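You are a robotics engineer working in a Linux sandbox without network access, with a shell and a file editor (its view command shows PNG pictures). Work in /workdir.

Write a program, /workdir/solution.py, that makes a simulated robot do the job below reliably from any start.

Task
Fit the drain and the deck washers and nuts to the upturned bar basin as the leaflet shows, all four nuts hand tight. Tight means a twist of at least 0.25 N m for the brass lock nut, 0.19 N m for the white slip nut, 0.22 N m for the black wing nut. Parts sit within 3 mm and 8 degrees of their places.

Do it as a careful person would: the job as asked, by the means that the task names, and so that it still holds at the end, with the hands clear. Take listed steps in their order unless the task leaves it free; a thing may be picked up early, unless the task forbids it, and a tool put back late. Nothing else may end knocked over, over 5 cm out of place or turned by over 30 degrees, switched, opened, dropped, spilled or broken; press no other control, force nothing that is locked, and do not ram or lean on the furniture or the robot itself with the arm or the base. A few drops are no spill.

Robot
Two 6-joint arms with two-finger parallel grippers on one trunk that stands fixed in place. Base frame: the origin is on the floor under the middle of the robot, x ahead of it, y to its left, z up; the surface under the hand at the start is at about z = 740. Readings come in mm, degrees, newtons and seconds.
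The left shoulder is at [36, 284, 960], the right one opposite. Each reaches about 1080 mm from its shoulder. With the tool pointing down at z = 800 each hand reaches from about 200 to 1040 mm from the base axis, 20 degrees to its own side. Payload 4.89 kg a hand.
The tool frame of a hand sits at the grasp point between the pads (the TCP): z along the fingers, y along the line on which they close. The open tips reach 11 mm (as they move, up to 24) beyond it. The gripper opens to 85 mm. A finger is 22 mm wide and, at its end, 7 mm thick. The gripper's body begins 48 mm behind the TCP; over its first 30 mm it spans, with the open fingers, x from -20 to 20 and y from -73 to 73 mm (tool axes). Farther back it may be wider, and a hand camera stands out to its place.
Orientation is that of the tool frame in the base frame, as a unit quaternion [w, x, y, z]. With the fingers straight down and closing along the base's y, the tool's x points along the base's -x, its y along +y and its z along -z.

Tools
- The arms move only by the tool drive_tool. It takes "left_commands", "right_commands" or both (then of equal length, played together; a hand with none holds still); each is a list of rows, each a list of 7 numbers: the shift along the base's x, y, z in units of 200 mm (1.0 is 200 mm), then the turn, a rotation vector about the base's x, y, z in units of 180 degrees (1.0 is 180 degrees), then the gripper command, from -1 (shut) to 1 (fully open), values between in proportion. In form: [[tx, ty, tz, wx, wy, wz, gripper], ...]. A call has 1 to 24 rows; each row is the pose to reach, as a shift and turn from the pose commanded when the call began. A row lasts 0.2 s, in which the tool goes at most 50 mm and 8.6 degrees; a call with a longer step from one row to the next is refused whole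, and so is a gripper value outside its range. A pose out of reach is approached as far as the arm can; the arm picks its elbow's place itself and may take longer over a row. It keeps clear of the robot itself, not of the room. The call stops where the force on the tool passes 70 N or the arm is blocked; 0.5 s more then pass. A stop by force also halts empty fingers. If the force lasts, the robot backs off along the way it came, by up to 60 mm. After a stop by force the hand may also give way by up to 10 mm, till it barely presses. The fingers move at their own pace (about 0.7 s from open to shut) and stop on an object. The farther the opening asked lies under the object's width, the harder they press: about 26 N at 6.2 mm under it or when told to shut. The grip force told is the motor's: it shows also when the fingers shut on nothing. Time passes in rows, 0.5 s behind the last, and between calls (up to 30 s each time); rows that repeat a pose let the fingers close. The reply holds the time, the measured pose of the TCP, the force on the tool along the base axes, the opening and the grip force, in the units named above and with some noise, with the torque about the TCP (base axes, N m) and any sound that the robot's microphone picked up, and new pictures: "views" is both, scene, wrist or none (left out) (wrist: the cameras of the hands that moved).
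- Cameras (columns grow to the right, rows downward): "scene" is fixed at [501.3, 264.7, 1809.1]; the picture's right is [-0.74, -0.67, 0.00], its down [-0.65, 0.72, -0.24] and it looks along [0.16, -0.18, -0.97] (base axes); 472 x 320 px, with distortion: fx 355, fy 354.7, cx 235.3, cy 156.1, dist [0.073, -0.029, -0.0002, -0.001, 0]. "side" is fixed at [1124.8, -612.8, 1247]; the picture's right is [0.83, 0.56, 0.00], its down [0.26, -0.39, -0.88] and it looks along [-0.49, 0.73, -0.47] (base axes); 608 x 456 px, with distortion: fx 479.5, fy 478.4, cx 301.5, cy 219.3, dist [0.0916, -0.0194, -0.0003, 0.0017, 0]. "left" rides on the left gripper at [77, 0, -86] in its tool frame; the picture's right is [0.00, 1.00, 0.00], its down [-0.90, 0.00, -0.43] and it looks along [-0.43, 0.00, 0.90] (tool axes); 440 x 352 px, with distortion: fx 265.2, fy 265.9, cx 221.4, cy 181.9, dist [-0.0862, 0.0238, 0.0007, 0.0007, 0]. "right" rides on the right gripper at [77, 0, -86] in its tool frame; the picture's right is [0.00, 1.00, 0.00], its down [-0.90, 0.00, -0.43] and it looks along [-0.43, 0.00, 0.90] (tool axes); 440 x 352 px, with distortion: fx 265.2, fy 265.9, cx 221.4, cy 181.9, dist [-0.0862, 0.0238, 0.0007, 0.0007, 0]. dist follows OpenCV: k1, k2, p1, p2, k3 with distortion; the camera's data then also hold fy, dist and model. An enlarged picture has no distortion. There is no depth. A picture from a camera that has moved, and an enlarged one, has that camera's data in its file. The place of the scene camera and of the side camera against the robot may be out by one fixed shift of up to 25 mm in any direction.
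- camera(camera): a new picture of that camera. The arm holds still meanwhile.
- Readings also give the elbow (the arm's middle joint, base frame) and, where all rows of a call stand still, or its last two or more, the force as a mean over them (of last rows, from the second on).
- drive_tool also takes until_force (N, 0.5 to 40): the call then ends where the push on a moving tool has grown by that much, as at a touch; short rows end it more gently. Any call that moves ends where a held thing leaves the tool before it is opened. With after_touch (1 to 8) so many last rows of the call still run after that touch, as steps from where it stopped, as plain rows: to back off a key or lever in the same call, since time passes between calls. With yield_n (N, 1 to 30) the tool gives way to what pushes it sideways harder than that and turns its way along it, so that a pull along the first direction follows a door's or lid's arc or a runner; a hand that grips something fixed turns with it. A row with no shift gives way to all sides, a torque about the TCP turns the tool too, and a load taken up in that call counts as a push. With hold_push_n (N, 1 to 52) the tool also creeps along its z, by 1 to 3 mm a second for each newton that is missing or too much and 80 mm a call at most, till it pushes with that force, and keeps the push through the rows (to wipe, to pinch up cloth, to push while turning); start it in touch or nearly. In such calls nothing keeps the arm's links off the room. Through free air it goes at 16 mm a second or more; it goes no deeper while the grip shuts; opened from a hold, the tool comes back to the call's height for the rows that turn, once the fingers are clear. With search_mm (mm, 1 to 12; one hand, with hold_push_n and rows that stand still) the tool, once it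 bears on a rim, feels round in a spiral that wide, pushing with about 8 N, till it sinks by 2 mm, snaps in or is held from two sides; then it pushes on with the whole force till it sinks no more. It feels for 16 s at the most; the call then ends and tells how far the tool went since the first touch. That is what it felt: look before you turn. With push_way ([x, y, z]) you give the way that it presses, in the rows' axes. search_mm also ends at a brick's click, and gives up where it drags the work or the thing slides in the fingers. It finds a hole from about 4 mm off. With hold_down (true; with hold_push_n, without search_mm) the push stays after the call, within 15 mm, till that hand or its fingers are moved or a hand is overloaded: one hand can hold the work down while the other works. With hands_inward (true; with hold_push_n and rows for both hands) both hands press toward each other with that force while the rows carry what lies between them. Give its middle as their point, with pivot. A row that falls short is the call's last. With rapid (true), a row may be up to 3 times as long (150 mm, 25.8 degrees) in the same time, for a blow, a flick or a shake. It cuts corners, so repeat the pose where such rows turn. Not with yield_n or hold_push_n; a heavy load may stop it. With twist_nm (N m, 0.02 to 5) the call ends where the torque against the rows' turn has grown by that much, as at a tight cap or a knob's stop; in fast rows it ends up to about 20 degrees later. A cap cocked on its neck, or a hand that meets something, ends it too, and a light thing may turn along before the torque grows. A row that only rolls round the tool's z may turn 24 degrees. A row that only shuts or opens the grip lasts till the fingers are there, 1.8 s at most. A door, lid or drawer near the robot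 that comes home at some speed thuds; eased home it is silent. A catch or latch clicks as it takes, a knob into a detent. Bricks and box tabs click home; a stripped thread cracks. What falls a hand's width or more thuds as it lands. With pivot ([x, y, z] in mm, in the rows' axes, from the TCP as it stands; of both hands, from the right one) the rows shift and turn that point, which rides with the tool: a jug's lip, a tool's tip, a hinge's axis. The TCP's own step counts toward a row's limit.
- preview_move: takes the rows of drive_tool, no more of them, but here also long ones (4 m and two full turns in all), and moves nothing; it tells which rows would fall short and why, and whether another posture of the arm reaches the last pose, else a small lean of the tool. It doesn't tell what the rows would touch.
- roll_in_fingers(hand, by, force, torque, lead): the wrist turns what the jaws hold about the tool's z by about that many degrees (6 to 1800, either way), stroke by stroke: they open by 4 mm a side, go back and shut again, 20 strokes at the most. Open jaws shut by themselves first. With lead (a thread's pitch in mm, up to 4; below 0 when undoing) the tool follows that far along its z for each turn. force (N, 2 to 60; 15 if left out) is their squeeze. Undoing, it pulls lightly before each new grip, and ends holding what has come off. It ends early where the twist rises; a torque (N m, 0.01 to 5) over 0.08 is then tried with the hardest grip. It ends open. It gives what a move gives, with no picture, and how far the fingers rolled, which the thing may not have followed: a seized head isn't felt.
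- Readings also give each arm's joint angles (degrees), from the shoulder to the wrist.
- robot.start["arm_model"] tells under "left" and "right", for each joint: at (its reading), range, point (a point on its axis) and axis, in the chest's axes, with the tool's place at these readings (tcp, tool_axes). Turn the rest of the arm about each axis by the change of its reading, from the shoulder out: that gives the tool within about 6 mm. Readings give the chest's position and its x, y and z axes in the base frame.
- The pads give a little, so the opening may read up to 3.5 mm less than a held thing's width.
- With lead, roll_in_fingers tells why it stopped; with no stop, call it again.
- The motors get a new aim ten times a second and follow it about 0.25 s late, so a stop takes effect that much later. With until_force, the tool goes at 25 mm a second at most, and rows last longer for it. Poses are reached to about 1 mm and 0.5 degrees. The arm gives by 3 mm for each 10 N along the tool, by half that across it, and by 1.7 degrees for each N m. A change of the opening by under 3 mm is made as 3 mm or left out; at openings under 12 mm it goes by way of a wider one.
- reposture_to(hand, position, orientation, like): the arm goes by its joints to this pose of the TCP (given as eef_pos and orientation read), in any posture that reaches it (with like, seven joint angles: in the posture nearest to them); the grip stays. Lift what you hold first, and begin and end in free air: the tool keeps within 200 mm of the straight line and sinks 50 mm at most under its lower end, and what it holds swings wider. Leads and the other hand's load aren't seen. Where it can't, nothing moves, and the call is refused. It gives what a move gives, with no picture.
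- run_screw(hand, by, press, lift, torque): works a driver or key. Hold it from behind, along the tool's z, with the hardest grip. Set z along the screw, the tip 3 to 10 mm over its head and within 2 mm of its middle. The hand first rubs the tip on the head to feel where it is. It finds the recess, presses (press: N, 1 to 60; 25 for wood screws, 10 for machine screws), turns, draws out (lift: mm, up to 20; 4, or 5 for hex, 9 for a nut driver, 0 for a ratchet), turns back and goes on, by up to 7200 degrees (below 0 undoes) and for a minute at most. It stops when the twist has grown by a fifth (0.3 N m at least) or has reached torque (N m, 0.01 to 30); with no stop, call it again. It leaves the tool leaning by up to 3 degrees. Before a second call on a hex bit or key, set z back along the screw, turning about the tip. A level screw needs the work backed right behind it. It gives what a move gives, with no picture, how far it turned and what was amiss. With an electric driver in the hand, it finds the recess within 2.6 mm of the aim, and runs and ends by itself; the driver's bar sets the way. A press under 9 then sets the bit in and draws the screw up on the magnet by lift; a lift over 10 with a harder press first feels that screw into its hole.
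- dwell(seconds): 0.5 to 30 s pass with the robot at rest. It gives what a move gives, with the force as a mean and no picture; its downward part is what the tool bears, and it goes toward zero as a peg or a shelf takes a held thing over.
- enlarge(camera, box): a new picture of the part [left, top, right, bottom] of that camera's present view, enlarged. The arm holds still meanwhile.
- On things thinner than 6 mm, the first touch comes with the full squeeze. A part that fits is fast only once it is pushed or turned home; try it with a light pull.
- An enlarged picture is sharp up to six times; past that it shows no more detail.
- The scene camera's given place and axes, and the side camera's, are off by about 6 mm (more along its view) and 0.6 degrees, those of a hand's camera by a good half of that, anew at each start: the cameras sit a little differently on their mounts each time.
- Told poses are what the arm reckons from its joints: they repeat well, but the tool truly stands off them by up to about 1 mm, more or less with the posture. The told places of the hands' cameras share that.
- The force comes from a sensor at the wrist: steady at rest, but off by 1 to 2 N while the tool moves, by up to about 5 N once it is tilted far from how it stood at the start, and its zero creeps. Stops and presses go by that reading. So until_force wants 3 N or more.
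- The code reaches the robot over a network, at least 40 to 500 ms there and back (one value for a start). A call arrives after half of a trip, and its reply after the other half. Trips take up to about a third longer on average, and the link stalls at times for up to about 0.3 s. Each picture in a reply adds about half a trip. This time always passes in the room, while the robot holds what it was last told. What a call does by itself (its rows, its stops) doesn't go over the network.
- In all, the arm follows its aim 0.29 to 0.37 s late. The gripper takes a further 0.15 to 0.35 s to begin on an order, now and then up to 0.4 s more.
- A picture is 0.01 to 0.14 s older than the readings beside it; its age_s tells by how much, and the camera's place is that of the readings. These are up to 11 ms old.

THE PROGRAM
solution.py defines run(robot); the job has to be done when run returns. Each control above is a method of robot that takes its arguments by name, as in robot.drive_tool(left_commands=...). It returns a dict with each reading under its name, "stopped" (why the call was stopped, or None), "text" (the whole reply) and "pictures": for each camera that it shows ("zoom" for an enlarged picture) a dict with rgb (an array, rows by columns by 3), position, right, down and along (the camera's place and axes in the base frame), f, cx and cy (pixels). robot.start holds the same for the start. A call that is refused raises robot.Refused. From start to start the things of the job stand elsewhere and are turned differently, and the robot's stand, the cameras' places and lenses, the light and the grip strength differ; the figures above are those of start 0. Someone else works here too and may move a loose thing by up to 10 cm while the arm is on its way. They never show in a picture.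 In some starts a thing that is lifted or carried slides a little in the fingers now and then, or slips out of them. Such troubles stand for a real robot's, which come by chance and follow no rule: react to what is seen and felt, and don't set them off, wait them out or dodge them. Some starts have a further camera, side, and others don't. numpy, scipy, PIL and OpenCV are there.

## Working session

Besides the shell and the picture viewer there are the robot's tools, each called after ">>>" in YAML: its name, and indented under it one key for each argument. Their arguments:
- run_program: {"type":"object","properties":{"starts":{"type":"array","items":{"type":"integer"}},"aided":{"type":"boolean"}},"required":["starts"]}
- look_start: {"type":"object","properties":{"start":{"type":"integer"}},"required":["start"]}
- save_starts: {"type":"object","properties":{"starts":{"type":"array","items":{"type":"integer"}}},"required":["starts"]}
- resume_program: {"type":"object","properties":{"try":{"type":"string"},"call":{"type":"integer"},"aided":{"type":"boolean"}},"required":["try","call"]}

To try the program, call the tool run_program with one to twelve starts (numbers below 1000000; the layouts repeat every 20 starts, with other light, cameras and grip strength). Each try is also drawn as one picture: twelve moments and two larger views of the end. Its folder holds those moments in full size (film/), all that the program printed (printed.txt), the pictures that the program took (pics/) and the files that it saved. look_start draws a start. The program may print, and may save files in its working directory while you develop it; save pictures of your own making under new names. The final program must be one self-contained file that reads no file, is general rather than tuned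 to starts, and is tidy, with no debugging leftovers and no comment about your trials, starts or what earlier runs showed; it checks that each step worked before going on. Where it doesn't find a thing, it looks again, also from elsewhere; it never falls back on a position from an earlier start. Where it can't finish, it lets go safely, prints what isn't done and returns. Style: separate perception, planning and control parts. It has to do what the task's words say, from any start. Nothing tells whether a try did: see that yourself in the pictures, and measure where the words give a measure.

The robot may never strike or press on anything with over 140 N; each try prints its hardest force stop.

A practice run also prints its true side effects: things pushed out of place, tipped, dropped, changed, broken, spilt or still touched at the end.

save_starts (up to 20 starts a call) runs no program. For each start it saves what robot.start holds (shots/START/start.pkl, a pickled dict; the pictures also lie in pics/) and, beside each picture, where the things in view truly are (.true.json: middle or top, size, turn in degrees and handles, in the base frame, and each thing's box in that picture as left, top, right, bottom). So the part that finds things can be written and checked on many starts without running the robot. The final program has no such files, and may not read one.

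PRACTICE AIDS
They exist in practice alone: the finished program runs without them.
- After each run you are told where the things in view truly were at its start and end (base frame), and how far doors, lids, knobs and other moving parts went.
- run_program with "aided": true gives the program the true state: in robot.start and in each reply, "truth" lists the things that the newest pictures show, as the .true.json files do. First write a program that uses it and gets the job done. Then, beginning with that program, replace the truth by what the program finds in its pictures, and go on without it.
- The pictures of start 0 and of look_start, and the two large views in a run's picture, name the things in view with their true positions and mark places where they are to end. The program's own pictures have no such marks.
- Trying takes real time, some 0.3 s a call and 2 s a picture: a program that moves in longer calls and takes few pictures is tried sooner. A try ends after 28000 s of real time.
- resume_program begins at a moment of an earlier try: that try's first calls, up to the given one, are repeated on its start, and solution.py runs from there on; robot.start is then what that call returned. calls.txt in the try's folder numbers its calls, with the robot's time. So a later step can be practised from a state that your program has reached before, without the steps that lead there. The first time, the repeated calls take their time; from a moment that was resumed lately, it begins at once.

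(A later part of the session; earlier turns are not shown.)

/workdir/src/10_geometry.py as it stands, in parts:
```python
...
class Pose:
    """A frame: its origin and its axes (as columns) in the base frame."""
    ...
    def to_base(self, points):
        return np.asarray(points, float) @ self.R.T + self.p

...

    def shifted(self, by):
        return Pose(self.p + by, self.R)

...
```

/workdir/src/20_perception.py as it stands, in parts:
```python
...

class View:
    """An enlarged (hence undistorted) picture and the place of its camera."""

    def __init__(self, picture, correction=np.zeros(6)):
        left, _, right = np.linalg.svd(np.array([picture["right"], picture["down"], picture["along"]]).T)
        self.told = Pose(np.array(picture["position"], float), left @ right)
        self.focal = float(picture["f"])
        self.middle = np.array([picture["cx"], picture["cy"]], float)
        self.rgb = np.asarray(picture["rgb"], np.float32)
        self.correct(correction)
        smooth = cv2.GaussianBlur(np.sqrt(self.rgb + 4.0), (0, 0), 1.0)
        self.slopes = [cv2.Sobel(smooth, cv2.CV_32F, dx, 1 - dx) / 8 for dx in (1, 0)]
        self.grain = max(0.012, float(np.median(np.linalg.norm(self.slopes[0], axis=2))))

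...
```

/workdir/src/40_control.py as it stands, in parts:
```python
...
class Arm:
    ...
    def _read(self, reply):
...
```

```bash
cd /workdir && cat src/30_planning.py src/40_control.py
```

```text
# ======================================================================================
# Planning
# ======================================================================================

CAMERA_ON_TOOL = np.array([77.0, 0.0, -86.0])
FULL_GAP = 85.0


def tip_reach(gap):
    """How far the finger tips stand beyond the TCP at this opening."""
    return float(np.sqrt(57.5 ** 2 - (gap / 2 - 5.5) ** 2) - 33.0)


def box_points(xs, ys, zs, spacing=9.0):
    axes = [np.linspace(low, high, int(np.ceil(abs(high - low) / spacing)) + 1) for low, high in (xs, ys, zs)]
    grid = np.stack(np.meshgrid(*axes, indexing="ij"), axis=-1)
    skin = np.ones(grid.shape[:3], bool)
    skin[1:-1, 1:-1, 1:-1] = False
    return grid[skin]


@lru_cache(maxsize=None)
def hand_points(gap):
    """Points on the skin of a hand with this opening, in its tool frame."""
    tip, half = tip_reach(gap), gap / 2
    knuckle, heel = half + 31.0, 62.5 + gap / 11
    link = [[x, knuckle + (heel - knuckle) * s, tip - 47.0 - 58.0 * s]
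            for x in (-12.0, 0.0, 12.0) for s in np.linspace(0.0, 1.0, 8)]
    finger = np.vstack([box_points((-11, 11), (half, half + 7.5), (tip - 6, tip), 5.5),
                        box_points((-11, 11), (half, half + 14), (tip - 37, tip - 7)),
                        box_points((-19, 19), (half - 3, half + 12), (tip - 52, tip - 42), 13.0), link])
    turn = np.radians(np.arange(0, 360, 30))
    wrist = [[42 * np.cos(t), 42 * np.sin(t), z] for t in turn for z in (-95.0, -130.0, -170.0, -210.0)]
    return np.vstack([finger, finger * [1, -1, 1], wrist,
                      box_points((-20, 20), (-25, 25), (-80, -48), 13.0),
                      box_points((62, 100), (-14, 14), (-121, -85), 13.0),
                      box_points((-58, -35), (-18, 18), (-127, -82), 13.0)])


def ring_points(ring):
    """Points on the skin of a round thing."""
    levels = np.linspace(0.0, ring.kind.height, int(ring.kind.height / 20) + 2)
    return np.vstack([ring.circle(ring.kind.radius, 12, below)[0] for below in levels])


class Kinematics:
    """Which poses an arm reaches, in the posture that it starts in."""
    ROLL_LIMIT = 170.0

    def __init__(self, start, side):
        model = start["arm_model"][side]
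        chest = Pose(np.array(start["chest position"], float), np.array(start["chest axes"], float).T)
        point, axis = chest.to_base(model["point"]), np.array(model["axis"]) @ chest.R.T
        tool = Pose(chest.to_base(model["tcp"]), chest.R @ np.array(model["tool_axes"]).T)
        wrist = point[6] + axis[6] * ((point[5] - point[6]) @ axis[6])
        across = axis[1]
        self.base = point[0]
        self.hand_length = float(np.linalg.norm(tool.p - wrist))
        self.wrist_length = float(np.linalg.norm(wrist - point[5]))
        self.side_offset = float((wrist - self.base) @ across)
        self.length = sum(np.linalg.norm(np.cross(point[b] - point[a], across)) for a, b in ((1, 3), (3, 4)))
        self.wrist_sign = np.sign((wrist - point[5]) @ np.cross(tool.R[:, 2], across))
        self.roll_sign = np.sign(axis[6] @ tool.R[:, 2])
        self.roll_zero = 0.0
        self.roll_zero = model["at"][6] - self.posture(tool)[1]

    def posture(self, pose):
        """How much reach is to spare at this pose (below 0: not reached), and the last joint's angle."""
        wrist = pose.p - self.hand_length * pose.R[:, 2] - self.base
        out = np.hypot(wrist[0], wrist[1])
        if out < 200.0:
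            return -1.0, 0.0
        across = direction(heading(wrist) - np.degrees(np.arcsin(self.side_offset / out)) + 90.0)
        link = self.wrist_sign * np.cross(pose.R[:, 2], across)
        if np.linalg.norm(link) < 0.35:
            return -1.0, 0.0
        span = np.linalg.norm(np.cross(wrist - self.wrist_length * unit(link), across))
        roll = np.degrees(np.arctan2(link @ pose.R[:, 1], -link @ pose.R[:, 0]))
        return min(self.length - span, span - 200.0), wrap(self.roll_zero + self.roll_sign * roll)

    def reaches(self, poses, spare=10.0):
        """Whether the arm can go through these poses, one after the other."""
        slack, roll = np.array([self.posture(pose) for pose in poses]).T
        return bool(slack.min() >= spare and np.abs(roll).max() <= self.ROLL_LIMIT
                    and np.all(np.abs(np.diff(roll)) < 120.0))


def slab_distance(side, top, rounding=0.0):
    """The distance from a prism, given those from its side and from its top."""
    side, top = side + rounding, top + rounding
    return np.hypot(np.maximum(side, 0), np.maximum(top, 0)) + np.minimum(np.maximum(side, top), 0) - rounding


def oblong_distance(u, v, half_u, half_v, rounding=0.0):
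    return slab_distance(np.abs(u) - half_u, np.abs(v) - half_v, rounding)


def ring_distance(ring, points):
    along = (points - ring.centre) @ ring.axis
    out = np.linalg.norm(points - ring.centre - along[:, None] * ring.axis, axis=1)
    top = DRAIN_RIM if ring.kind is DRAIN else 0.0
    return slab_distance(out - ring.kind.radius, np.maximum(along - top, -along - ring.kind.height))


class Scene:
    """What is known to stand on the table, and how near to it a hand would come."""

    def __init__(self):
        self.floor = TABLE_Z
        self.drain, self.shanks = None, []
        self.loose = []         # parts that are not fitted
        self.fitted = []
        self.rails = []         # a point and a heading each
        self.leaflet = None     # the x of its foot and the y of its two sides

    @property
    def basin(self):
        toward = heading(np.mean([shank.centre for shank in self.shanks], axis=0) - self.drain.centre)
        return Pose(np.r_[self.drain.centre[:2], self.floor], rotation(toward * UP))

    def distances(self, points, ignore=()):
        """The distance of each point from the nearest thing but the table."""
        x, y, height = points[:, 0], points[:, 1], points[:, 2] - self.floor
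        found = [np.full(len(points), 500.0)]
        if self.drain is not None:
            u, v, _ = self.basin.to_local(points).T
            taper = 0.06 * height
            found += [slab_distance(oblong_distance(u, v, BOWL_U - taper, BOWL_V - taper, 25.0), height - BOWL_HEIGHT, 14.0),
                      slab_distance(oblong_distance(u - np.mean(DECK_U), v, np.ptp(DECK_U) / 2, DECK_V), height - DECK_HEIGHT),
                      slab_distance(oblong_distance(u, v, 112.0, DECK_V - 2), height - DECK_HEIGHT - 12.0)]
        for ring in filter(None, [self.drain] + self.shanks + self.fitted + self.loose):
            if ring not in ignore:
                found.append(ring_distance(ring, points))
        for point, yaw in self.rails:
            u, v, _ = Pose(point, rotation(yaw * UP)).to_local(points).T
            found.append(slab_distance(oblong_distance(u, v, 45.0, RAIL_HALF_WIDTH), height - RAIL_HEIGHT))
        if self.leaflet is not None:
            foot, right, left = self.leaflet
            found.append(np.max([right - y, y - left, 0.87 * (foot - x) + 0.5 * height, height - 280.0], axis=0))
        return np.min(found, axis=0)

    def clearance(self, poses, points, ignore=()):
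        """How near these points of a hand come to anything, the table too, in these poses."""
        placed = np.vstack([pose.to_base(points) for pose in poses])
        return float(min(self.distances(placed, ignore).min(), placed[:, 2].min() - self.floor + 4.0))


def line(start, end, step=40.0, turn_step=8.0, laps=0):
    """Evenly spaced poses after start up to end.  The hand turns about the vertical by the
    shorter way, plus so many laps."""
    twist = wrap(end.yaw - start.yaw) + 360.0 * laps
    lean = rotvec_of(rotation(-twist * UP) @ end.R @ start.R.T)
    count = int(max(1, np.ceil(np.linalg.norm(end.p - start.p) / step),
                    np.ceil(np.linalg.norm(np.r_[abs(twist) + abs(lean[2]), lean[:2]]) / turn_step)))
    return [Pose(start.p + s * (end.p - start.p), rotation(s * twist * UP) @ rotation(s * lean) @ start.R)
            for s in np.arange(1, count + 1) / count]


def plan_route(scene, kinematics, start, goal, points, margin=14.0):
    """Corner poses of a free way from start to goal, with the laps of its middle leg; or None.
    The hand rises, crosses over and comes down, and draws in where it can't reach so high."""
    lowest = max(start.p[2], goal.p[2])
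    for height in [None] + list(lowest + np.arange(0.0, 330.0, 22.0)):
        ends = [start, goal]
        if height is not None:
            ends = [raised(kinematics, pose, height) for pose in ends]
            if None in ends:
                return None
        for laps in (0, 1, -1):
            if kinematics.reaches([ends[0]] + line(*ends, laps=laps), spare=3.0):
                break
        else:
            continue
        if scene.clearance([ends[0]] + line(*ends, step=14.0, laps=laps), points) < margin:
            continue
        legs = [(start, ends[0]), (goal, ends[1])]
        if all(scene.clearance(line(a, b, step=14.0), points) >= min(margin, scene.clearance([a], points) - 2.0)
               for a, b in legs):
            return [(ends[0], 0), (ends[1], laps), (goal, 0)]
    return None


def raised(kinematics, pose, height):
    inward = unit((kinematics.base - pose.p) * [1, 1, 0])
    for back in np.arange(0.0, 200.0, 15.0):
        candidate = pose.shifted((height - pose.p[2]) * UP + back * inward)
        if kinematics.posture(candidate)[0] >= 4.0:
            return candidate
    return None


def hand_at(point, axes, in_tool):
    """The pose with these axes in which the given point of the tool frame lies at point."""
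    return Pose(np.asarray(point, float) - axes @ np.asarray(in_tool, float), axes)


def hand_for(held, centre, yaw):
    """The pose that puts a held ring (given in the tool frame) upright with its top at centre."""
    upright = tool_axes(yaw) @ swing(held.axis, -UP)
    return hand_at(centre, upright, held.centre)


def grip_point(kind, pitch):
    """Where the middle of a gripped part's top face lies in the tool frame."""
    sine, cosine = np.sin(np.radians(pitch)), np.cos(np.radians(pitch))
    back = (kind.depth - 11.0 * abs(sine) * (kind.depth > 8)) / cosine
    return np.array([0.0, 0.0, tip_reach(kind.width) - back])


def grasp_pose(ring, yaw, pitch):
    return hand_at(ring.centre, swing(UP, ring.axis) @ tool_axes(yaw, pitch), grip_point(ring.kind, pitch))


def sees(scene, pose, ring, held=None):
    """Whether the camera of a hand in this pose has a free view of the ring's top face."""
    eye = pose.to_base(CAMERA_ON_TOOL)
    rim = ring.circle(ring.kind.edges[0] + 1.0, 8)[0]
    local = pose.to_local(rim) - CAMERA_ON_TOOL
    lean = np.degrees(np.arctan2(-local[:, 0], local[:, 2]))
    if lean.min() < -4.0 or lean.max() > 55.0:
        return False
    rays = np.vstack([rim + s * (eye - rim) for s in np.linspace(0.12, 0.9, 30)])
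    if held is not None and ring_distance(held, pose.to_local(rays)).min() < 1.0:
        return False
    return bool(scene.distances(rays, ignore=[ring]).min() > 0.0)


def by_size(limit, step):
    """0, step, -step, 2 step ... up to limit."""
    return sorted(np.arange(-limit, limit + step / 2, step), key=abs)


def calibration_poses(scene, kinematics, ring, points):
    """Poses from which to see a ring near and far, to either side, turned and pitched; or None."""
    wanted = [(0, 0, (0, 0, 200)), (0, 0, (60, 55, 95)), (0, 0, (60, -55, 95)), (0, 24, (0, 0, 80)),
              (0, 0, (0, 0, 60)), (80, 0, (0, 0, 60)), (-80, 0, (0, 0, 60))]
    for extra in (0.0, 40.0):
        poses = [hand_at(ring.centre, tool_axes(yaw, pitch), np.add(at, extra * UP)) for yaw, pitch, at in wanted]
        if all(kinematics.reaches([pose]) and sees(scene, pose, ring) for pose in poses) \
                and scene.clearance(poses, points) > 25.0:
            return poses
    return None


# ======================================================================================
# Control
# ======================================================================================

class Trouble(Exception):
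    """A step did not go as planned; the message says how."""


class Arm:
    """One arm, with its gripper and its camera."""
    MAX_ROWS = 24

    def __init__(self, robot, side):
        self.robot, self.side = robot, side
        self.kinematics = Kinematics(robot.start, side)
        self.correction = np.zeros(6)       # of the camera on its mount
        self.held = None                    # a Ring in the tool frame
        self._read(robot.start)
        self.aim = self.home = self.pose    # aim is the commanded pose
        self.asked_gap = min(FULL_GAP, self.gap)
        self.lens = robot.start["pictures"][side]

    def _read(self, reply):
        def reading(name):
            return np.array(reply[f"{self.side}_{name}"], float)

        self.reply = reply
        self.pose = Pose(reading("eef_pos"), Rotation.from_quat(np.roll(reading("orientation"), -1)).as_matrix())
        self.force, self.torque = reading("wrist_force"), reading("torque")
        self.gap, self.squeeze = float(reading("finger_gap")), float(reading("grasp_force"))

    def drive(self, poses, gaps=None, **options):
        """One call through these poses.  Gives why it was stopped, or None."""
        gaps = gaps or [self.asked_gap] * len(poses)
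        rows = [[*((pose.p - self.aim.p) / 200.0), *(rotvec_of(pose.R @ self.aim.R.T) / 180.0), 2 * gap / FULL_GAP - 1]
                for pose, gap in zip(poses, gaps)]
        self._read(self.robot.drive_tool(**{f"{self.side}_commands": np.array(rows).tolist()}, **options))
        stopped = self.reply["stopped"]
        row = re.search(r"row (\d+)", stopped or "")
        self.asked_gap = gaps[min(int(row.group(1)), len(gaps)) - 1 if row else -1]
        self.aim = self.pose if stopped or "hold_push_n" in options else poses[-1]
        return stopped

    def follow(self, poses, **options):
        for first in range(0, len(poses), self.MAX_ROWS):
            stopped = self.drive(poses[first:first + self.MAX_ROWS], **options)
            if stopped:
                return stopped
        return None

    def move(self, goal, step=40.0):
        """Straight to goal through free air."""
        self.move_through(line(self.aim, goal, step))

    def move_through(self, poses):
        stopped = self.follow(poses)
        if stopped:
            raise Trouble(f"the {self.side} arm was stopped: {stopped}")
        error = self.pose.p - self.aim.p
        twist = rotvec_of(self.pose.R @ self.aim.R.T)
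        if np.linalg.norm(error) > 5.0 or np.linalg.norm(twist) > 2.5:
            self.aim = self.pose
            raise Trouble(f"the {self.side} arm fell short of its pose")
        self.aim = Pose(self.aim.p + 0.25 * error, rotation(0.25 * twist) @ self.aim.R)

    def feel(self, goal, force=4.0, step=1.5):
        """Slowly toward goal until something is touched.  Gives whether it was."""
        return self.follow(line(self.aim, goal, step), until_force=force) is not None

    def set_gap(self, gap):
        self.drive([self.aim], [float(np.clip(gap, 0.0, FULL_GAP))])

    def rest(self, seconds=0.5):
        """Stand still, so that force and torque are read as means."""
        self._read(self.robot.dwell(seconds=seconds))

    def snap(self, box):
        self._read(self.robot.enlarge(camera=self.side, box=[int(round(edge)) for edge in box]))
        return View(self.reply["pictures"]["zoom"], self.correction)

    def look_at(self, point, half_size):
        """An enlarged picture that shows this much round a point."""
        local = self.pose.to_local(point) - CAMERA_ON_TOOL
        ahead = max(20.0, local @ [-0.43, 0.0, 0.903])
        ray = np.array([local[1], local @ [-0.903, 0.0, -0.43]]) / ahead
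        middle = [self.lens["cx"], self.lens["cy"]] + self.lens["f"] * ray * (1 + self.lens["dist"][0] * min(1.0, ray @ ray))
        limit = np.array(self.lens["rgb"].shape[1::-1]) / 2
        half = limit * np.clip(self.lens["f"] * half_size / ahead / limit[1], 1 / 6, 1.0)
        middle = np.clip(middle, half, 2 * limit - half)
        return self.snap(np.r_[middle - half, middle + half])

    def points(self):
        """The skin of the hand and of what it holds, in the tool frame."""
        hand = hand_points(round(self.gap))
        return hand if self.held is None else np.vstack([hand, ring_points(self.held)])

    def holding(self):
        """The held ring in the base frame."""
        return Ring(self.held.kind, self.pose.to_base(self.held.centre), self.pose.R @ self.held.axis)
```

```bash
cd /workdir && cat src/50_job.py dev/dbg.py dev/e5.py dev/build.sh dev/last.sh dev/lib.py dev/sheet.py
```

```text
# ======================================================================================
# The job
# ======================================================================================

PART_COUNTS = {DECK_WASHER: 2, WING_NUT: 2, GASKET: 1, RED_RING: 1, LOCK_NUT: 1,
               TAIL_WASHER: 1, TAILPIECE: 1, SLIP_NUT: 1}
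WIDE_BOX = (96, 30, 346, 230)                   # the part of a hand's picture that its fingers leave free
WIDE_AIM = np.array([-26.0, 0.0, 311.0])        # where the middle of that part looks, in the tool frame
PATCHES = [(x, y) for y, xs in ((170, (590, 860)), (470, (860, 590)), (-470, (590, 860)), (-170, (860, 590)))
           for x in xs]
MORE_PATCHES = [(x, y) for y, xs in ((0, (720, 520, 930)), (320, (930, 720, 520)), (600, (560, 780)),
                                     (-320, (520, 720, 930)), (-600, (780, 560))) for x in xs]


class Workbench:
    """The two arms and what they know of the table: moving about and looking."""

    def __init__(self, robot):
        self.arms = [Arm(robot, side) for side in ("left", "right")]
        self.scene = Scene()
        self.posts = []         # sightings of the drain and the shanks, until the basin is known

    def travel(self, arm, goal):
        """Take an arm to goal, round whatever stands in the way.  The other arm makes room first."""
        for other in self.arms:
            if other is not arm:
                self.park(other)
        self._route(arm, goal)

    def _route(self, arm, goal):
        route = plan_route(self.scene, arm.kinematics, arm.aim, goal, arm.points())
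        if route is None:
            raise Trouble(f"the {arm.side} arm has no free way")
        poses = [arm.aim]
        for corner, laps in route:
            if corner is not poses[-1] and (laps or np.linalg.norm(corner.p - poses[-1].p) > 0.5
                                            or np.linalg.norm(corner.R - poses[-1].R) > 0.005):
                poses += line(poses[-1], corner, laps=laps) + [corner]
        arm.move_through(poses[1:-1] or [goal])

    def park(self, arm):
        place = np.array([430.0, np.copysign(430.0, arm.kinematics.base[1]), self.scene.floor + 350.0])
        if np.linalg.norm(arm.aim.p - place) > 10.0:
            self._route(arm, Pose(place, tool_axes(0.0)))

    def arms_by_nearness(self, point):
        return sorted(self.arms, key=lambda arm: flat_distance(arm.kinematics.base, point))

    def scan(self, point, yaws=(0.0, 25.0, -25.0)):
        """Look over the table round a point, and bring the scene up to date with what is there."""
        target = np.r_[point[:2], self.scene.floor + 10.0]
        for arm, pitch, yaw in product(self.arms_by_nearness(target), (0.0, 8.0, 16.0, 24.0, 32.0), yaws):
            pose = hand_at(target, tool_axes(yaw, pitch), WIDE_AIM)
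            if arm.held is None and arm.kinematics.reaches([pose]) and self.scene.clearance([pose], arm.points()) > 15.0:
                break
        else:
            return
        self.travel(arm, pose)
        if arm.asked_gap < FULL_GAP:
            arm.set_gap(FULL_GAP)
        view = arm.snap(WIDE_BOX)
        kinds = [kind for kind in PART_COUNTS if self.unfitted(kind)] + ([] if self.scene.drain else [DRAIN, SHANK])
        seen = [ring for ring in find_parts(view, self.scene.floor, kinds)
                if all(ring_distance(other, ring.centre[None])[0] > 8.0 for other in self.scene.fitted)]
        for known in self.scene.loose + self.posts:
            again = [ring for ring in seen if ring.kind is known.kind and flat_distance(ring.centre, known.centre) < 9.0]
            if again:
                seen.remove(again[0])
            elif known in self.scene.loose and view.shows(view.outline(known)[0], 6.0).all() \
                    and sees(self.scene, arm.pose, known):
                self.scene.loose.remove(known)
                seen.append(known)
        for guess in seen:
            self.confirm(arm, guess)

    def confirm(self, arm, guess):
        """Check a sighting in a closer picture and enter it in the scene."""
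        view = arm.look_at(guess.centre, guess.kind.radius + 22.0)
        ring = measure_ring(view, guess, 10.0, 4.0, 15.0 if len(guess.kind.edges) > 1 else 0.01)
        debug("confirm", guess.kind.name, guess.centre, guess.support, ring and (ring.centre, ring.tilt, ring.support))
        if ring is None or ring.support < 0.45:
            return
        things = self.posts if ring.kind in (DRAIN, SHANK) else self.scene.loose
        things[:] = [other for other in things
                     if other.kind is not ring.kind or flat_distance(other.centre, ring.centre) > 25.0] + [ring]
        if ring.kind is WING_NUT:
            ring.wings = wing_heading(view, ring)[0]
        if ring.kind.on_rail and abs(ring.foot[2] - self.scene.floor - RAIL_HEIGHT) < 8.0 \
                and all(flat_distance(point, ring.centre) > 20.0 for point, _ in self.scene.rails):
            self.scene.rails.append((ring.foot, rail_heading(view, ring)))

    def unfitted(self, kind):
        return PART_COUNTS[kind] - sum(ring.kind is kind for ring in self.scene.fitted)

    def missing(self):
        return [kind for kind in PART_COUNTS if sum(ring.kind is kind for ring in self.scene.loose) < self.unfitted(kind)]

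    def place_basin(self):
        """Take a drain and two shanks that stand as they do on the basin, if such were seen."""
        drains, shanks = ([ring for ring in self.posts if ring.kind is kind] for kind in (DRAIN, SHANK))
        for drain, pair in product(drains, combinations(shanks, 2)):
            if abs(flat_distance(pair[0].centre, pair[1].centre) - 2 * SHANK_V) < 15.0 and all(
                    abs(flat_distance(drain.centre, shank.centre) - np.hypot(SHANK_U, SHANK_V)) < 15.0 for shank in pair):
                self.scene.drain, self.scene.shanks, self.posts = drain, list(pair), []
                return

    def survey(self):
        """Find the basin and all the parts."""
        for number, patch in enumerate(PATCHES + MORE_PATCHES):
            if number >= len(PATCHES) and self.scene.drain and not self.missing():
                return
            self.scan(patch)
            if not self.scene.drain:
                self.place_basin()
        if not self.scene.drain:
            raise Trouble("the basin was not found")

    def calibrate(self, arm):
        """Find how the hand's camera sits on its mount, from several views of one ring."""
        rings = [ring for ring in self.scene.loose if ring.kind in (DECK_WASHER, SLIP_NUT, RED_RING, GASKET, WING_NUT)
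                 and ring.tilt < 8.0] + [self.scene.drain]
        for guess in sorted(rings, key=lambda ring: -ring.support + abs(flat_distance(ring.centre, arm.kinematics.base) - 600.0) / 1000.0):
            poses = calibration_poses(self.scene, arm.kinematics, guess, arm.points())
            if poses is None:
                continue
            views, found = [], []
            for pose in poses:
                self.travel(arm, pose)
                view = arm.look_at(guess.centre, guess.kind.edges[0] + 14.0)
                ring = measure_ring(view, Ring(guess.kind, guess.centre), 16.0, 20.0)
                if ring is None:
                    break
                views.append(view)
                found.append(ring)
            else:
                correction, ring, miss = calibrate_camera(views, found)
                debug("calibrated", arm.side, guess.kind.name, correction, ring.centre, miss, [r.support for r in found])
                if miss < 0.3:
                    arm.correction, guess.centre = correction, ring.centre
                    return ring
        raise Trouble(f"the {arm.side} camera could not be calibrated")


import pickle, base64, time
np.set_printoptions(precision=2,suppress=True,linewidth=220)
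def _fmt(a):
    if isinstance(a,(float,np.floating)): return f'{a:.2f}'
    if isinstance(a,(tuple,list)): return '('+', '.join(_fmt(x) for x in a)+')'
    return str(a)
_N=[0,0.0]
def debug(*a): print(f'[{_N[0]} {_N[1]:.0f}s]',*map(_fmt,a))
class Spy:
    def __init__(s,r): s.r=r; s.start=r.start; s.Refused=r.Refused; s.truth={}
    def __getattr__(s,n):
        f=getattr(s.r,n)
        def g(**k):
            o=f(**k); _N[0]+=1; _N[1]=o.get('time_s',_N[1]); s.last=o
            for t in o.get('truth',[]) or []: s.truth[t['name']]=t
            for l in o['text'].split('\n'):
                if any(w in l for w in ('sound','heard','micro','crack','thud','click')): debug('TEXT',l)
            return o
        return g
def run(robot):
    b=Workbench(Spy(robot)); t=time.time()
    b.survey(); debug('missing',[k.name for k in b.missing()],len(b.scene.loose),b.scene.rails,time.time()-t)
    for a in b.arms[::-1]: b.calibrate(a)
    debug('done',time.time()-t)
#!/bin/bash
cd /workdir; cat src/[0-8]*.py dev/dbg.py dev/$1 > solution.py; python3 -m py_compile solution.py
#!/bin/bash
# usage: last.sh START  -> folder of the newest try of that start
ls -d /workdir/runs/*_start$1 | tail -1
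import sys,glob,pickle,time,json
exec(''.join(open(f).read() for f in sorted(glob.glob('/workdir/src/[0-9]*.py'))))
from sheet import sheet
np.set_printoptions(precision=2,suppress=True,linewidth=200)
import cv2,numpy as np
def sheet(ims,cols,path='tmp/a.png',labels=None,size=None):
    size=size or (ims[0].shape[1],ims[0].shape[0])
    ims=[cv2.resize(i,size) for i in ims]
    if labels:
        for i,l in zip(ims,labels): cv2.putText(i,str(l),(4,16),0,0.5,(0,255,255),1,cv2.LINE_AA)
    ims+=[ims[0]*0]*((-len(ims))%cols)
    cv2.imwrite(path,np.vstack([np.hstack(ims[r:r+cols]) for r in range(0,len(ims),cols)]))
```

```bash
cd /workdir/dev && cat e2.py base.py && python3 - <<'E'
import pickle,numpy as np
np.set_printoptions(precision=4,suppress=True)
d=pickle.load(open('runs/004_start1/pics.pkl','rb'))
print(type(d),len(d))
x=d[0] if isinstance(d,list) else list(d.items())[0]
print(type(x))
def show(o,ind=0):
    if isinstance(o,dict):
        for k,v in o.items():
            if k in('rgb',): print(' '*ind,k,v.shape)
            elif isinstance(v,dict): print(' '*ind,k); show(v,ind+2)
            else: print(' '*ind,k,str(v)[:150])
    elif isinstance(o,(list,tuple)):
        for v in o: show(v,ind+1)
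    else: print(' '*ind,str(o)[:200])
show(x)
s=pickle.load(open('shots/1/start.pkl','rb'))
show({k:v for k,v in s.items() if k in('pictures','left_eef_pos','left_orientation')})
E
```

```text
def run(robot):
    L=Arm(robot,'left'); Rr=Arm(robot,'right')
    pics=[]
    def view(a,name,t,size,dist,yaw,pitch,safe=900):
        p,R=a.cam_pose(t,dist,yaw,pitch)
        if a.p[2]<safe: a.move([a.p[0],a.p[1],safe])
        if p[2]<safe: a.move([p[0],p[1],safe],R)
        a.move(p,R,hold=2); print(name,'err',a.p-p)
        pics.append((a.side,name,t,a.zoom(t,size),a.p,a.R,a.q))
    V=[(200,0,0),(200,-80,0),(200,80,0),(240,0,22),(200,0,-25)]
    for name,t,size in [('gask',[600,360,756],80),('red',[698,358,754],80),('tpw',[518,303,752],55),('wing',[620,507,776],70),('lock',[779,513,753],80)]:
        for v in V: view(L,name,t,size,*v,safe=830)
    L.move([600,400,1000],ori())
    for v in V: view(L,'drain',[775,88,902],70,*v,safe=950)
    L.move([500,400,1050],ori())
    for name,t,size in [('dw',[676,-130,754],65),('slip',[633,-337,757],80),('tp',[610,-204,840],65),('drain',[775,88,902],70),('shank0',[605,22,775],45),('shank1',[616,177,775],45)]:
        for v in V[:4 if name!='slip' else 5]: view(Rr,name,t,size,v[0]+(60 if 'shank' in name or name=='dw' else 0),*v[1:],safe=940)
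    view(Rr,'side_drain',[775,88,885],70,260,60,62,safe=940)
    view(Rr,'side_basin',[640,60,810],220,420,90,58,safe=940)
    view(Rr,'top_basin',[660,90,800],300,330,0,-10,safe=940)
    Rr.move([520,-150,1000],ori())
    L.move([520,250,1000],ori(-90,60))
    for g in (85,50,30):
        Rr.jaws(g); pics.append(('left','gripper',None,L.zoom(Rr.p+[0,0,70],260),L.p,L.R,(Rr.p,Rr.R)))
    Rr.move(None,ori(90))
    for g in (85,55,30):
        Rr.jaws(g); pics.append(('left','gripper',None,L.zoom(Rr.p+[0,0,70],260),L.p,L.R,(Rr.p,Rr.R)))
    pickle.dump(pics,open('pics.pkl','wb'))
import numpy as np, cv2, pickle, time
from scipy.spatial.transform import Rotation as Rot
DOWN=np.diag([-1.,1.,-1.])
def Rz(d): return Rot.from_euler('z',d,degrees=True).as_matrix()
def ori(yaw=0,pitch=0): return Rz(yaw)@Rot.from_euler('y',-pitch,degrees=True).as_matrix()@DOWN
def qR(q): return Rot.from_quat([q[1],q[2],q[3],q[0]]).as_matrix()
class Arm:
    def __init__(s,robot,side):
        s.robot=robot; s.side=side; s.grip=1.0; s.take(robot.start)
        s.grip=min(1,s.gap/42.5-1)
    def take(s,r):
        s.r=r; s.p=np.array(r[s.side+'_eef_pos'],float); s.R=qR(r[s.side+'_orientation'])
        s.F=np.array(r[s.side+'_wrist_force']); s.T=np.array(r[s.side+'_torque']); s.gap=r[s.side+'_finger_gap']; s.gf=r[s.side+'_grasp_force']; s.q=np.array(r[s.side+'_joint angles'])
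        return r
    def drive(s,rows,**k):
        return s.take(s.robot.drive_tool(**{s.side+'_commands':[list(map(float,x)) for x in rows]},**k))
    def move(s,p=None,R=None,step=40,astep=8,hold=0,**k):
        p=s.p.copy() if p is None else np.array(p,float); R=s.R.copy() if R is None else R
        while True:
            d=p-s.p; w=Rot.from_matrix(R@s.R.T).as_rotvec(degrees=True)
            n=int(max(1,np.ceil(np.linalg.norm(d)/step),np.ceil(np.linalg.norm(w)/astep)))
            m=min(n,24-hold)
            rows=[[*(d*(i+1)/n/200),*(w*(i+1)/n/180),s.grip] for i in range(m)]
            r=s.drive(rows+[rows[-1]]*hold,**k)
            if m==n or r['stopped']: return r
    def jaws(s,w,**k):
        s.grip=float(np.clip(w/42.5-1,-1,1)); return s.drive([[0,0,0,0,0,0,s.grip]],**k)
    def show(s,tag=''):
        print(tag,s.side,'t',s.r['time_s'],'p',s.p,'F',s.F,'T',s.T,'gap',s.gap,s.gf,'q',s.q,'stop',s.r['stopped'])
    def cam_pose(s,target,dist,yaw,pitch):
        R=ori(yaw,pitch); al=R@np.array([-.43,0,.903])
        return np.array(target)-dist*al-R@np.array([77,0,-86.]),R
    def zoom(s,target,size,pic=None):
        c=s.p+s.R@np.array([77,0,-86.]); v=s.R.T@(np.array(target)-c)
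        z=v@np.array([-.43,0,.903]); u=221.4+265*v[1]/z; w=181.9+265*(v@np.array([-.903,0,-.43]))/z
        h=max(265*size/z/2,30)
        b=[int(max(0,u-h*1.25)),int(max(0,w-h)),int(min(440,u+h*1.25)),int(min(352,w+h))]
        return s.robot.enlarge(camera=s.side,box=b)['pictures']['zoom']
<class 'list'> 64
<class 'tuple'>
  left
  gask
   600
   360
   756
  position [514.1 359.8 938.3]
  right [-0.0007  1.      0.0004]
  down [0.9022 0.0005 0.4312]
  along [ 0.4312  0.0007 -0.9022]
  f 869.4
  cx 219.6
  cy 174.9
  age_s 0.121
  rgb (351, 440, 3)
  [590.8 359.6 850.5]
  [[-1.    -0.002  0.   ]
 [-0.002  1.     0.   ]
 [-0.     0.    -1.   ]]
  [ -8.   18.3   0.  115.4 133.7  90.   -8. ]
 left_eef_pos [637.0, 266.8, 1106.3]
 left_orientation [0.0, -0.001, 1.0, 0.0]
 pictures
   scene
     position [ 756.4   -6.5 1865.2]
     right [0.1205 0.9927 0.    ]
     down [ 0.9796 -0.1189 -0.1622]
     along [-0.161   0.0195 -0.9868]
     f 344.2
     cx 235.3
     cy 156.1
     fy 343.9
     dist [ 0.073  -0.029  -0.0002 -0.001   0.    ]
     model radial
     age_s 0.103
     rgb (320, 472, 3)
   right
     position [ 577.1 -351.1 1166.2]
     right [-0.0014  1.     -0.0022]
     down [0.9007 0.0021 0.4345]
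     along [ 0.4345 -0.0014 -0.9007]
     f 265.2
     cx 221.4
     cy 181.9
     fy 265.9
     dist [-0.0862  0.0238  0.0007  0.0007  0.    ]
     model radial
     age_s 0.129
     rgb (352, 440, 3)
   left
     position [ 560.2  267.1 1194.1]
     right [-0.0004  1.      0.0006]
     down [0.9021 0.0001 0.4315]
     along [ 0.4315  0.0007 -0.9021]
     f 265.2
     cx 221.4
     cy 181.9
     fy 265.9
     dist [-0.0862  0.0238  0.0007  0.0007  0.    ]
     model radial
     age_s 0.122
     rgb (352, 440, 3)
   side
     position [ 145.5  817.9 1191.3]
     right [-0.8081 -0.589   0.    ]
     down [-0.2259  0.3099 -0.9235]
     along [ 0.544  -0.7463 -0.3835]
     f 539.5
     cx 301.5
     cy 219.3
     fy 538.2
     dist [ 0.0916 -0.0194 -0.0003  0.0017  0.    ]
     model radial
     age_s 0.102
     rgb (456, 608, 3)
```

```bash
cd /workdir && python3 - <<'E'
import re
p='src/40_control.py'; s=open(p).read()
s=s.replace('''        self.lens = robot.start["pictures"][side]
''','''        self.lens = robot.start["pictures"][side]
        self.mount = self.pose.inverse().then(told_pose(self.lens))
''')
s=s.replace('''        self._read(self.robot.enlarge(camera=self.side, box=[int(round(edge)) for edge in box]))
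        return View(self.reply["pictures"]["zoom"], self.correction)
''','''        reply = self.robot.enlarge(camera=self.side, box=[int(round(edge)) for edge in box])
        view = View(reply["pictures"]["zoom"], self.correction)
        self.pose = view.told.then(self.mount.inverse())
        return view
''')
open(p,'w').write(s)
p='src/10_geometry.py'; s=open(p).read()
s=s.replace('''    def shifted(self, by):''','''    def then(self, other):
        """The other pose, given in this frame, in the base frame."""
        return Pose(self.to_base(other.p), self.R @ other.R)

    def inverse(self):
        return Pose(-self.p @ self.R, self.R.T)

    def shifted(self, by):''')
open(p,'w').write(s)
p='src/20_perception.py'; s=open(p).read()
s=s.replace('''class View:
''','''def told_pose(picture):
    """Where the robot says that the camera of this picture is."""
    left, _, right = np.linalg.svd(np.array([picture["right"], picture["down"], picture["along"]]).T)
    return Pose(np.array(picture["position"], float), left @ right)


class View:
''')
s=s.replace('''        left, _, right = np.linalg.svd(np.array([picture["right"], picture["down"], picture["along"]]).T)
        self.told = Pose(np.array(picture["position"], float), left @ right)
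''','''        self.told = told_pose(picture)
''')
open(p,'w').write(s)
E
dev/build.sh e5.py
```

```text
(no output)
```

>>> run_program:
  starts: [1,3,19]

```text
start 1: the program ran to its end; ended at 84 s after 60 calls; force stops 0; side effects: none; picture: runs/009_start1/film.png
truly, at the start (base frame, mm): upturned bar basin middle [730.0, 91.0, 822.0], turned -94.0 degrees; black drain gasket middle [600.0, 360.0, 754.0], turned -90.0 degrees; red friction ring middle [698.0, 358.0, 753.0], turned -88.0 degrees; white tailpiece washer middle [518.0, 303.0, 746.0], turned 131.0 degrees; chrome tailpiece middle [610.0, -204.0, 790.0], turned 140.0 degrees; steel deck washer middle [608.0, -130.0, 753.0], turned -90.0 degrees; steel deck washer middle [676.0, -130.0, 753.0], turned -90.0 degrees; brass lock nut middle [779.0, 513.0, 746.0], turned 179.0 degrees; white slip nut middle [633.0, -337.0, 748.0], turned -139.0 degrees; black wing nut middle [620.0, 507.0, 758.0], turned 54.0 degrees; black wing nut middle [748.0, -233.0, 758.0], turned -131.0 degrees
truly, at the end (base frame, mm): upturned bar basin middle [730.0, 91.0, 822.0], turned -94.0 degrees; black drain gasket middle [600.0, 360.0, 754.0], turned -90.0 degrees; red friction ring middle [698.0, 358.0, 753.0], turned -88.0 degrees; white tailpiece washer middle [518.0, 303.0, 746.0], turned 131.0 degrees; chrome tailpiece middle [610.0, -204.0, 790.0], turned 140.0 degrees; steel deck washer middle [608.0, -130.0, 753.0], turned -90.0 degrees; steel deck washer middle [676.0, -130.0, 753.0], turned -90.0 degrees; brass lock nut middle [779.0, 513.0, 746.0], turned 179.0 degrees; white slip nut middle [633.0, -337.0, 748.0], turned -139.0 degrees; black wing nut middle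 [620.0, 507.0, 758.0], turned 54.0 degrees; black wing nut middle [748.0, -233.0, 758.0], turned -131.0 degrees
[4 4s] confirm tap shank [613.02 176.53 773.23] 0.95 ([612.68 176.6  774.72], 5.05, 1.00)
[5 4s] confirm white tailpiece washer [519.68 303.58 751.12] 0.72 ([519.39 304.22 749.62], 0.26, 0.95)
[6 4s] confirm red friction ring [699.53 360.06 750.43] 0.71 ([698.98 359.61 751.5 ], 0.08, 0.92)
[7 4s] confirm tap shank [602.3   27.39 775.19] 0.65 ([602.75  27.   774.16], 2.33, 1.00)
[10 10s] confirm drain [774.81  88.15 898.87] 0.96 ([774.86  88.74 899.94], 1.57, 1.00)
[13 15s] confirm brass lock nut [781.   513.28 750.83] 0.81 ([781.17 513.38 751.01], 0.59, 0.93)
[16 20s] confirm black drain gasket [602.89 360.49 751.47] 0.88 ([603.02 360.78 751.91], 1.93, 0.80)
[17 20s] confirm black wing nut [621.86 507.94 771.67] 0.84 ([622.09 508.08 772.37], 0.11, 0.99)
[21 26s] confirm white slip nut [ 632.44 -334.41  757.32] 0.92 ([ 632.75 -334.23  756.65], 0.41, 0.94)
[26 35s] confirm black wing nut [ 747.65 -230.74  772.9 ] 0.84 ([ 747.86 -230.25  774.46], 0.56, 0.96)
[29 39s] confirm steel deck washer [ 607.44 -127.29  753.22] 0.91 ([ 607.8  -127.09  754.22], 0.19, 0.94)
[30 39s] confirm steel deck washer [ 674.91 -127.28  754.91] 0.87 ([ 675.99 -126.91  754.09], 0.50, 1.00)
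[31 39s] confirm chrome tailpiece [ 608.46 -201.04  840.57] 0.70 ([ 609.23 -201.03  839.71], 0.44, 0.91)
[31 39s] missing () 10 (([698.98 359.61 749.5 ], 0.00), ([603.1  360.67 747.91], 0.00), ([ 607.8  -127.08  752.22], 0.00), ([ 676.01 -126.91  752.09], 0.00)) 46.28
[45 61s] calibrated right white slip nut [-2.86  3.73 -1.54  0.21 -0.03  0.21] [ 633.89 -336.93  759.08] 0.10 (0.95, 0.94, 0.92, 0.99, 0.95, 0.96, 0.95)
[60 83s] calibrated left black wing nut [ 0.04 -0.36 -4.1   0.05 -0.21  0.44] [620.07 507.01 777.66] 0.11 (0.94, 0.97, 0.96, 0.98, 0.96, 0.97, 0.97)
[60 83s] done 77.05

start 3: the program crashed; ended at 78 s after 51 calls; force stops 0; side effects: none; picture: runs/009_start3/film.png
truly, at the start (base frame, mm): upturned bar basin middle [718.0, 96.0, 822.0], turned 98.0 degrees; black drain gasket middle [600.0, 360.0, 754.0], turned -90.0 degrees; red friction ring middle [690.0, 360.0, 753.0], turned -90.0 degrees; white tailpiece washer middle [707.0, 479.0, 754.0], turned -107.0 degrees; chrome tailpiece middle [645.0, -323.0, 790.0], turned -93.0 degrees; steel deck washer middle [608.0, -130.0, 753.0], turned -90.0 degrees; steel deck washer middle [676.0, -130.0, 753.0], turned -90.0 degrees; brass lock nut middle [738.0, 498.0, 746.0], turned 69.0 degrees; white slip nut middle [723.0, -210.0, 748.0], turned -66.0 degrees; black wing nut middle [856.0, 351.0, 758.0], turned 167.0 degrees; black wing nut middle [897.0, -234.0, 758.0], turned 120.0 degrees
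truly, at the end (base frame, mm): upturned bar basin middle [718.0, 96.0, 822.0], turned 98.0 degrees; black drain gasket middle [600.0, 360.0, 754.0], turned -90.0 degrees; red friction ring middle [690.0, 360.0, 753.0], turned -90.0 degrees; white tailpiece washer middle [707.0, 479.0, 754.0], turned -107.0 degrees; chrome tailpiece middle [645.0, -323.0, 790.0], turned -93.0 degrees; steel deck washer middle [608.0, -130.0, 753.0], turned -90.0 degrees; steel deck washer middle [676.0, -130.0, 753.0], turned -90.0 degrees; brass lock nut middle [738.0, 498.0, 746.0], turned 69.0 degrees; white slip nut middle [723.0, -210.0, 748.0], turned -66.0 degrees; black wing nut middle [856.0, 351.0, 758.0], turned 167.0 degrees; black wing nut middle [897.0, -234.0, 758.0], turned 120.0 degrees
[4 3s] confirm red friction ring [692.64 362.97 756.42] 0.64 ([689.81 360.78 761.55], 0.11, 0.91)
[7 8s] confirm tap shank [832.37 189.13 773.25] 0.99 ([831.11 189.34 778.55], 3.31, 1.00)
[8 8s] confirm tap shank [852.94  37.01 775.63] 0.96 ([851.83  38.94 779.51], 0.86, 1.00)
[11 14s] confirm black wing nut [856.58 349.32 775.91] 0.89 ([854.92 351.92 782.51], 0.35, 0.98)
[12 14s] confirm chrome tailpiece [834.03 377.11 841.55] 0.44 None
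[13 14s] confirm chrome tailpiece [745.36 498.72 838.22] 0.42 ([742.19 492.27 857.49], 3.50, 0.53)
[16 20s] confirm black drain gasket [599.34 359.64 759.56] 0.91 ([598.9  360.34 761.56], 1.78, 0.83)
[17 20s] confirm white tailpiece washer [710.86 477.16 752.35] 0.66 ([697.97 478.17 773.93], 3.43, 0.52)
[18 20s] confirm brass lock nut [741.62 498.76 752.85] 0.60 ([737.6  498.47 759.47], 0.16, 0.83)
[22 26s] confirm white slip nut [ 691.32 -286.5   759.48] 0.47 None
[27 36s] confirm black wing nut [ 901.07 -238.86  773.81] 0.86 ([ 900.2  -237.9   776.03], 0.22, 0.98)
[30 41s] confirm white slip nut [ 725.16 -213.2   757.54] 0.95 ([ 725.05 -212.86  758.62], 0.22, 0.95)
[31 41s] confirm steel deck washer [ 678.54 -133.26  754.32] 0.94 ([ 678.18 -133.    755.93], 0.08, 0.98)
[32 41s] confirm steel deck washer [ 610.34 -133.37  754.48] 0.87 ([ 610.36 -133.06  755.2 ], 0.14, 0.96)
[36 51s] confirm drain [677.1   92.42 904.85] 0.99 ([676.54  91.44 907.78], 0.63, 1.00)
[36 51s] missing () 10 (([689.81 360.78 759.55], 0.00), ([599.   360.27 757.56], 0.00), ([ 678.17 -133.    753.93], 0.00), ([ 610.36 -133.06  753.2 ], 0.00)) 58.24
[51 78s] calibrated right white slip nut [ 3.69 -1.65  0.89  0.13 -0.11  0.08] [ 723.12 -209.78  757.06] 0.31 (0.91, 0.94, 0.93, 0.98, 0.97, 0.98, 0.97)
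Traceback (most recent call last):
  File "solution.py", line 957, in run
    for a in b.arms[::-1]: b.calibrate(a)
                           ~~~~~~~~~~~^^^
  File "solution.py", line 932, in calibrate
    raise Trouble(f"the {arm.side} camera could not be calibrated")
<run_path>.Trouble: the right camera could not be calibrated

start 19: the program ran to its end; ended at 112 s after 65 calls; force stops 0; side effects: none; picture: runs/009_start19/film.png
truly, at the start (base frame, mm): upturned bar basin middle [742.0, 102.0, 822.0], turned -83.0 degrees; black drain gasket middle [650.0, 360.0, 754.0], turned -90.0 degrees; red friction ring middle [740.0, 360.0, 753.0], turned -90.0 degrees; white tailpiece washer middle [746.0, 345.0, 760.0], turned 133.0 degrees; chrome tailpiece middle [805.0, -154.0, 790.0], turned 71.0 degrees; steel deck washer middle [655.0, -126.0, 753.0], turned -94.0 degrees; steel deck washer middle [726.0, -130.0, 753.0], turned -90.0 degrees; brass lock nut middle [714.0, 468.0, 746.0], turned 94.0 degrees; white slip nut middle [882.0, -244.0, 748.0], turned -151.0 degrees; black wing nut middle [866.0, 461.0, 758.0], turned 154.0 degrees; black wing nut middle [560.0, -223.0, 758.0], turned -26.0 degrees
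truly, at the end (base frame, mm): upturned bar basin middle [742.0, 102.0, 822.0], turned -83.0 degrees; black drain gasket middle [650.0, 360.0, 754.0], turned -90.0 degrees; red friction ring middle [740.0, 360.0, 753.0], turned -90.0 degrees; white tailpiece washer middle [746.0, 345.0, 760.0], turned 133.0 degrees; chrome tailpiece middle [805.0, -154.0, 790.0], turned 71.0 degrees; steel deck washer middle [655.0, -126.0, 753.0], turned -94.0 degrees; steel deck washer middle [726.0, -130.0, 753.0], turned -90.0 degrees; brass lock nut middle [714.0, 468.0, 746.0], turned 94.0 degrees; white slip nut middle [882.0, -244.0, 748.0], turned -151.0 degrees; black wing nut middle [866.0, 461.0, 758.0], turned 154.0 degrees; black wing nut middle [560.0, -223.0, 758.0], turned -26.0 degrees; leaflet middle [1067.0, 202.0, 873.0], turned -87.0 degrees
[4 3s] confirm tap shank [607.17 165.29 776.44] 0.98 ([607.14 165.44 777.24], 1.13, 1.00)
[5 3s] confirm white tailpiece washer [754.59 355.56 751.74] 0.48 ([743.79 349.28 767.84], 0.60, 0.65)
[6 3s] confirm red friction ring [737.1  364.42 754.86] 0.43 ([736.38 363.95 756.75], 0.43, 0.57)
[9 10s] confirm drain [781.47 110.98 903.25] 0.95 ([781.48 111.05 903.8 ], 1.64, 1.00)
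[12 16s] confirm black wing nut [864.22 464.63 775.75] 0.85 ([863.99 464.88 777.26], 0.60, 0.96)
[15 22s] confirm black drain gasket [647.96 363.48 756.85] 0.92 ([648.1  363.8  757.04], 0.80, 0.98)
[16 22s] confirm brass lock nut [712.14 471.7  752.75] 0.81 ([711.39 472.04 754.64], 0.18, 0.96)
[17 22s] confirm white tailpiece washer [756.03 344.04 751.92] 0.72 ([744.61 349.03 767.35], 0.68, 0.88)
[25 40s] confirm white slip nut [ 880.34 -247.33  757.85] 0.93 ([ 879.98 -246.81  759.78], 0.43, 0.94)
[26 40s] confirm chrome tailpiece [ 804.8  -155.65  841.19] 0.81 ([ 804.83 -155.82  842.31], 0.85, 0.91)
[29 46s] confirm steel deck washer [ 654.07 -129.23  754.27] 0.91 ([ 653.48 -129.21  755.63], 0.69, 0.96)
[30 46s] confirm steel deck washer [ 724.52 -133.86  755.28] 0.90 ([ 724.26 -133.56  755.71], 0.80, 1.00)
[31 46s] confirm black wing nut [ 558.95 -226.38  775.58] 0.85 ([ 558.83 -225.7   777.45], 0.27, 0.95)
[35 56s] confirm tap shank [624.6   15.79 776.12] 0.99 ([624.8   15.95 776.86], 0.20, 1.00)
[35 56s] missing () 10 (([736.39 363.94 754.75], 0.00), ([648.14 363.77 753.04], 0.00), ([ 653.46 -129.22  753.63], 0.00), ([ 724.23 -133.56  753.71], 0.00)) 58.68
[50 85s] calibrated right black wing nut [-0.3  -3.36  2.11 -0.57  0.51 -0.43] [ 560.44 -223.64  776.2 ] 0.11 (0.96, 0.93, 0.93, 0.96, 0.98, 0.98, 0.94)
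[65 111s] calibrated left black drain gasket [-3.32  2.34  0.73 -0.05 -0.02 -0.03] [650.3  360.28 758.33] 0.15 (0.98, 0.95, 0.94, 0.99, 0.98, 0.99, 0.99)
[65 111s] done 93.99
```

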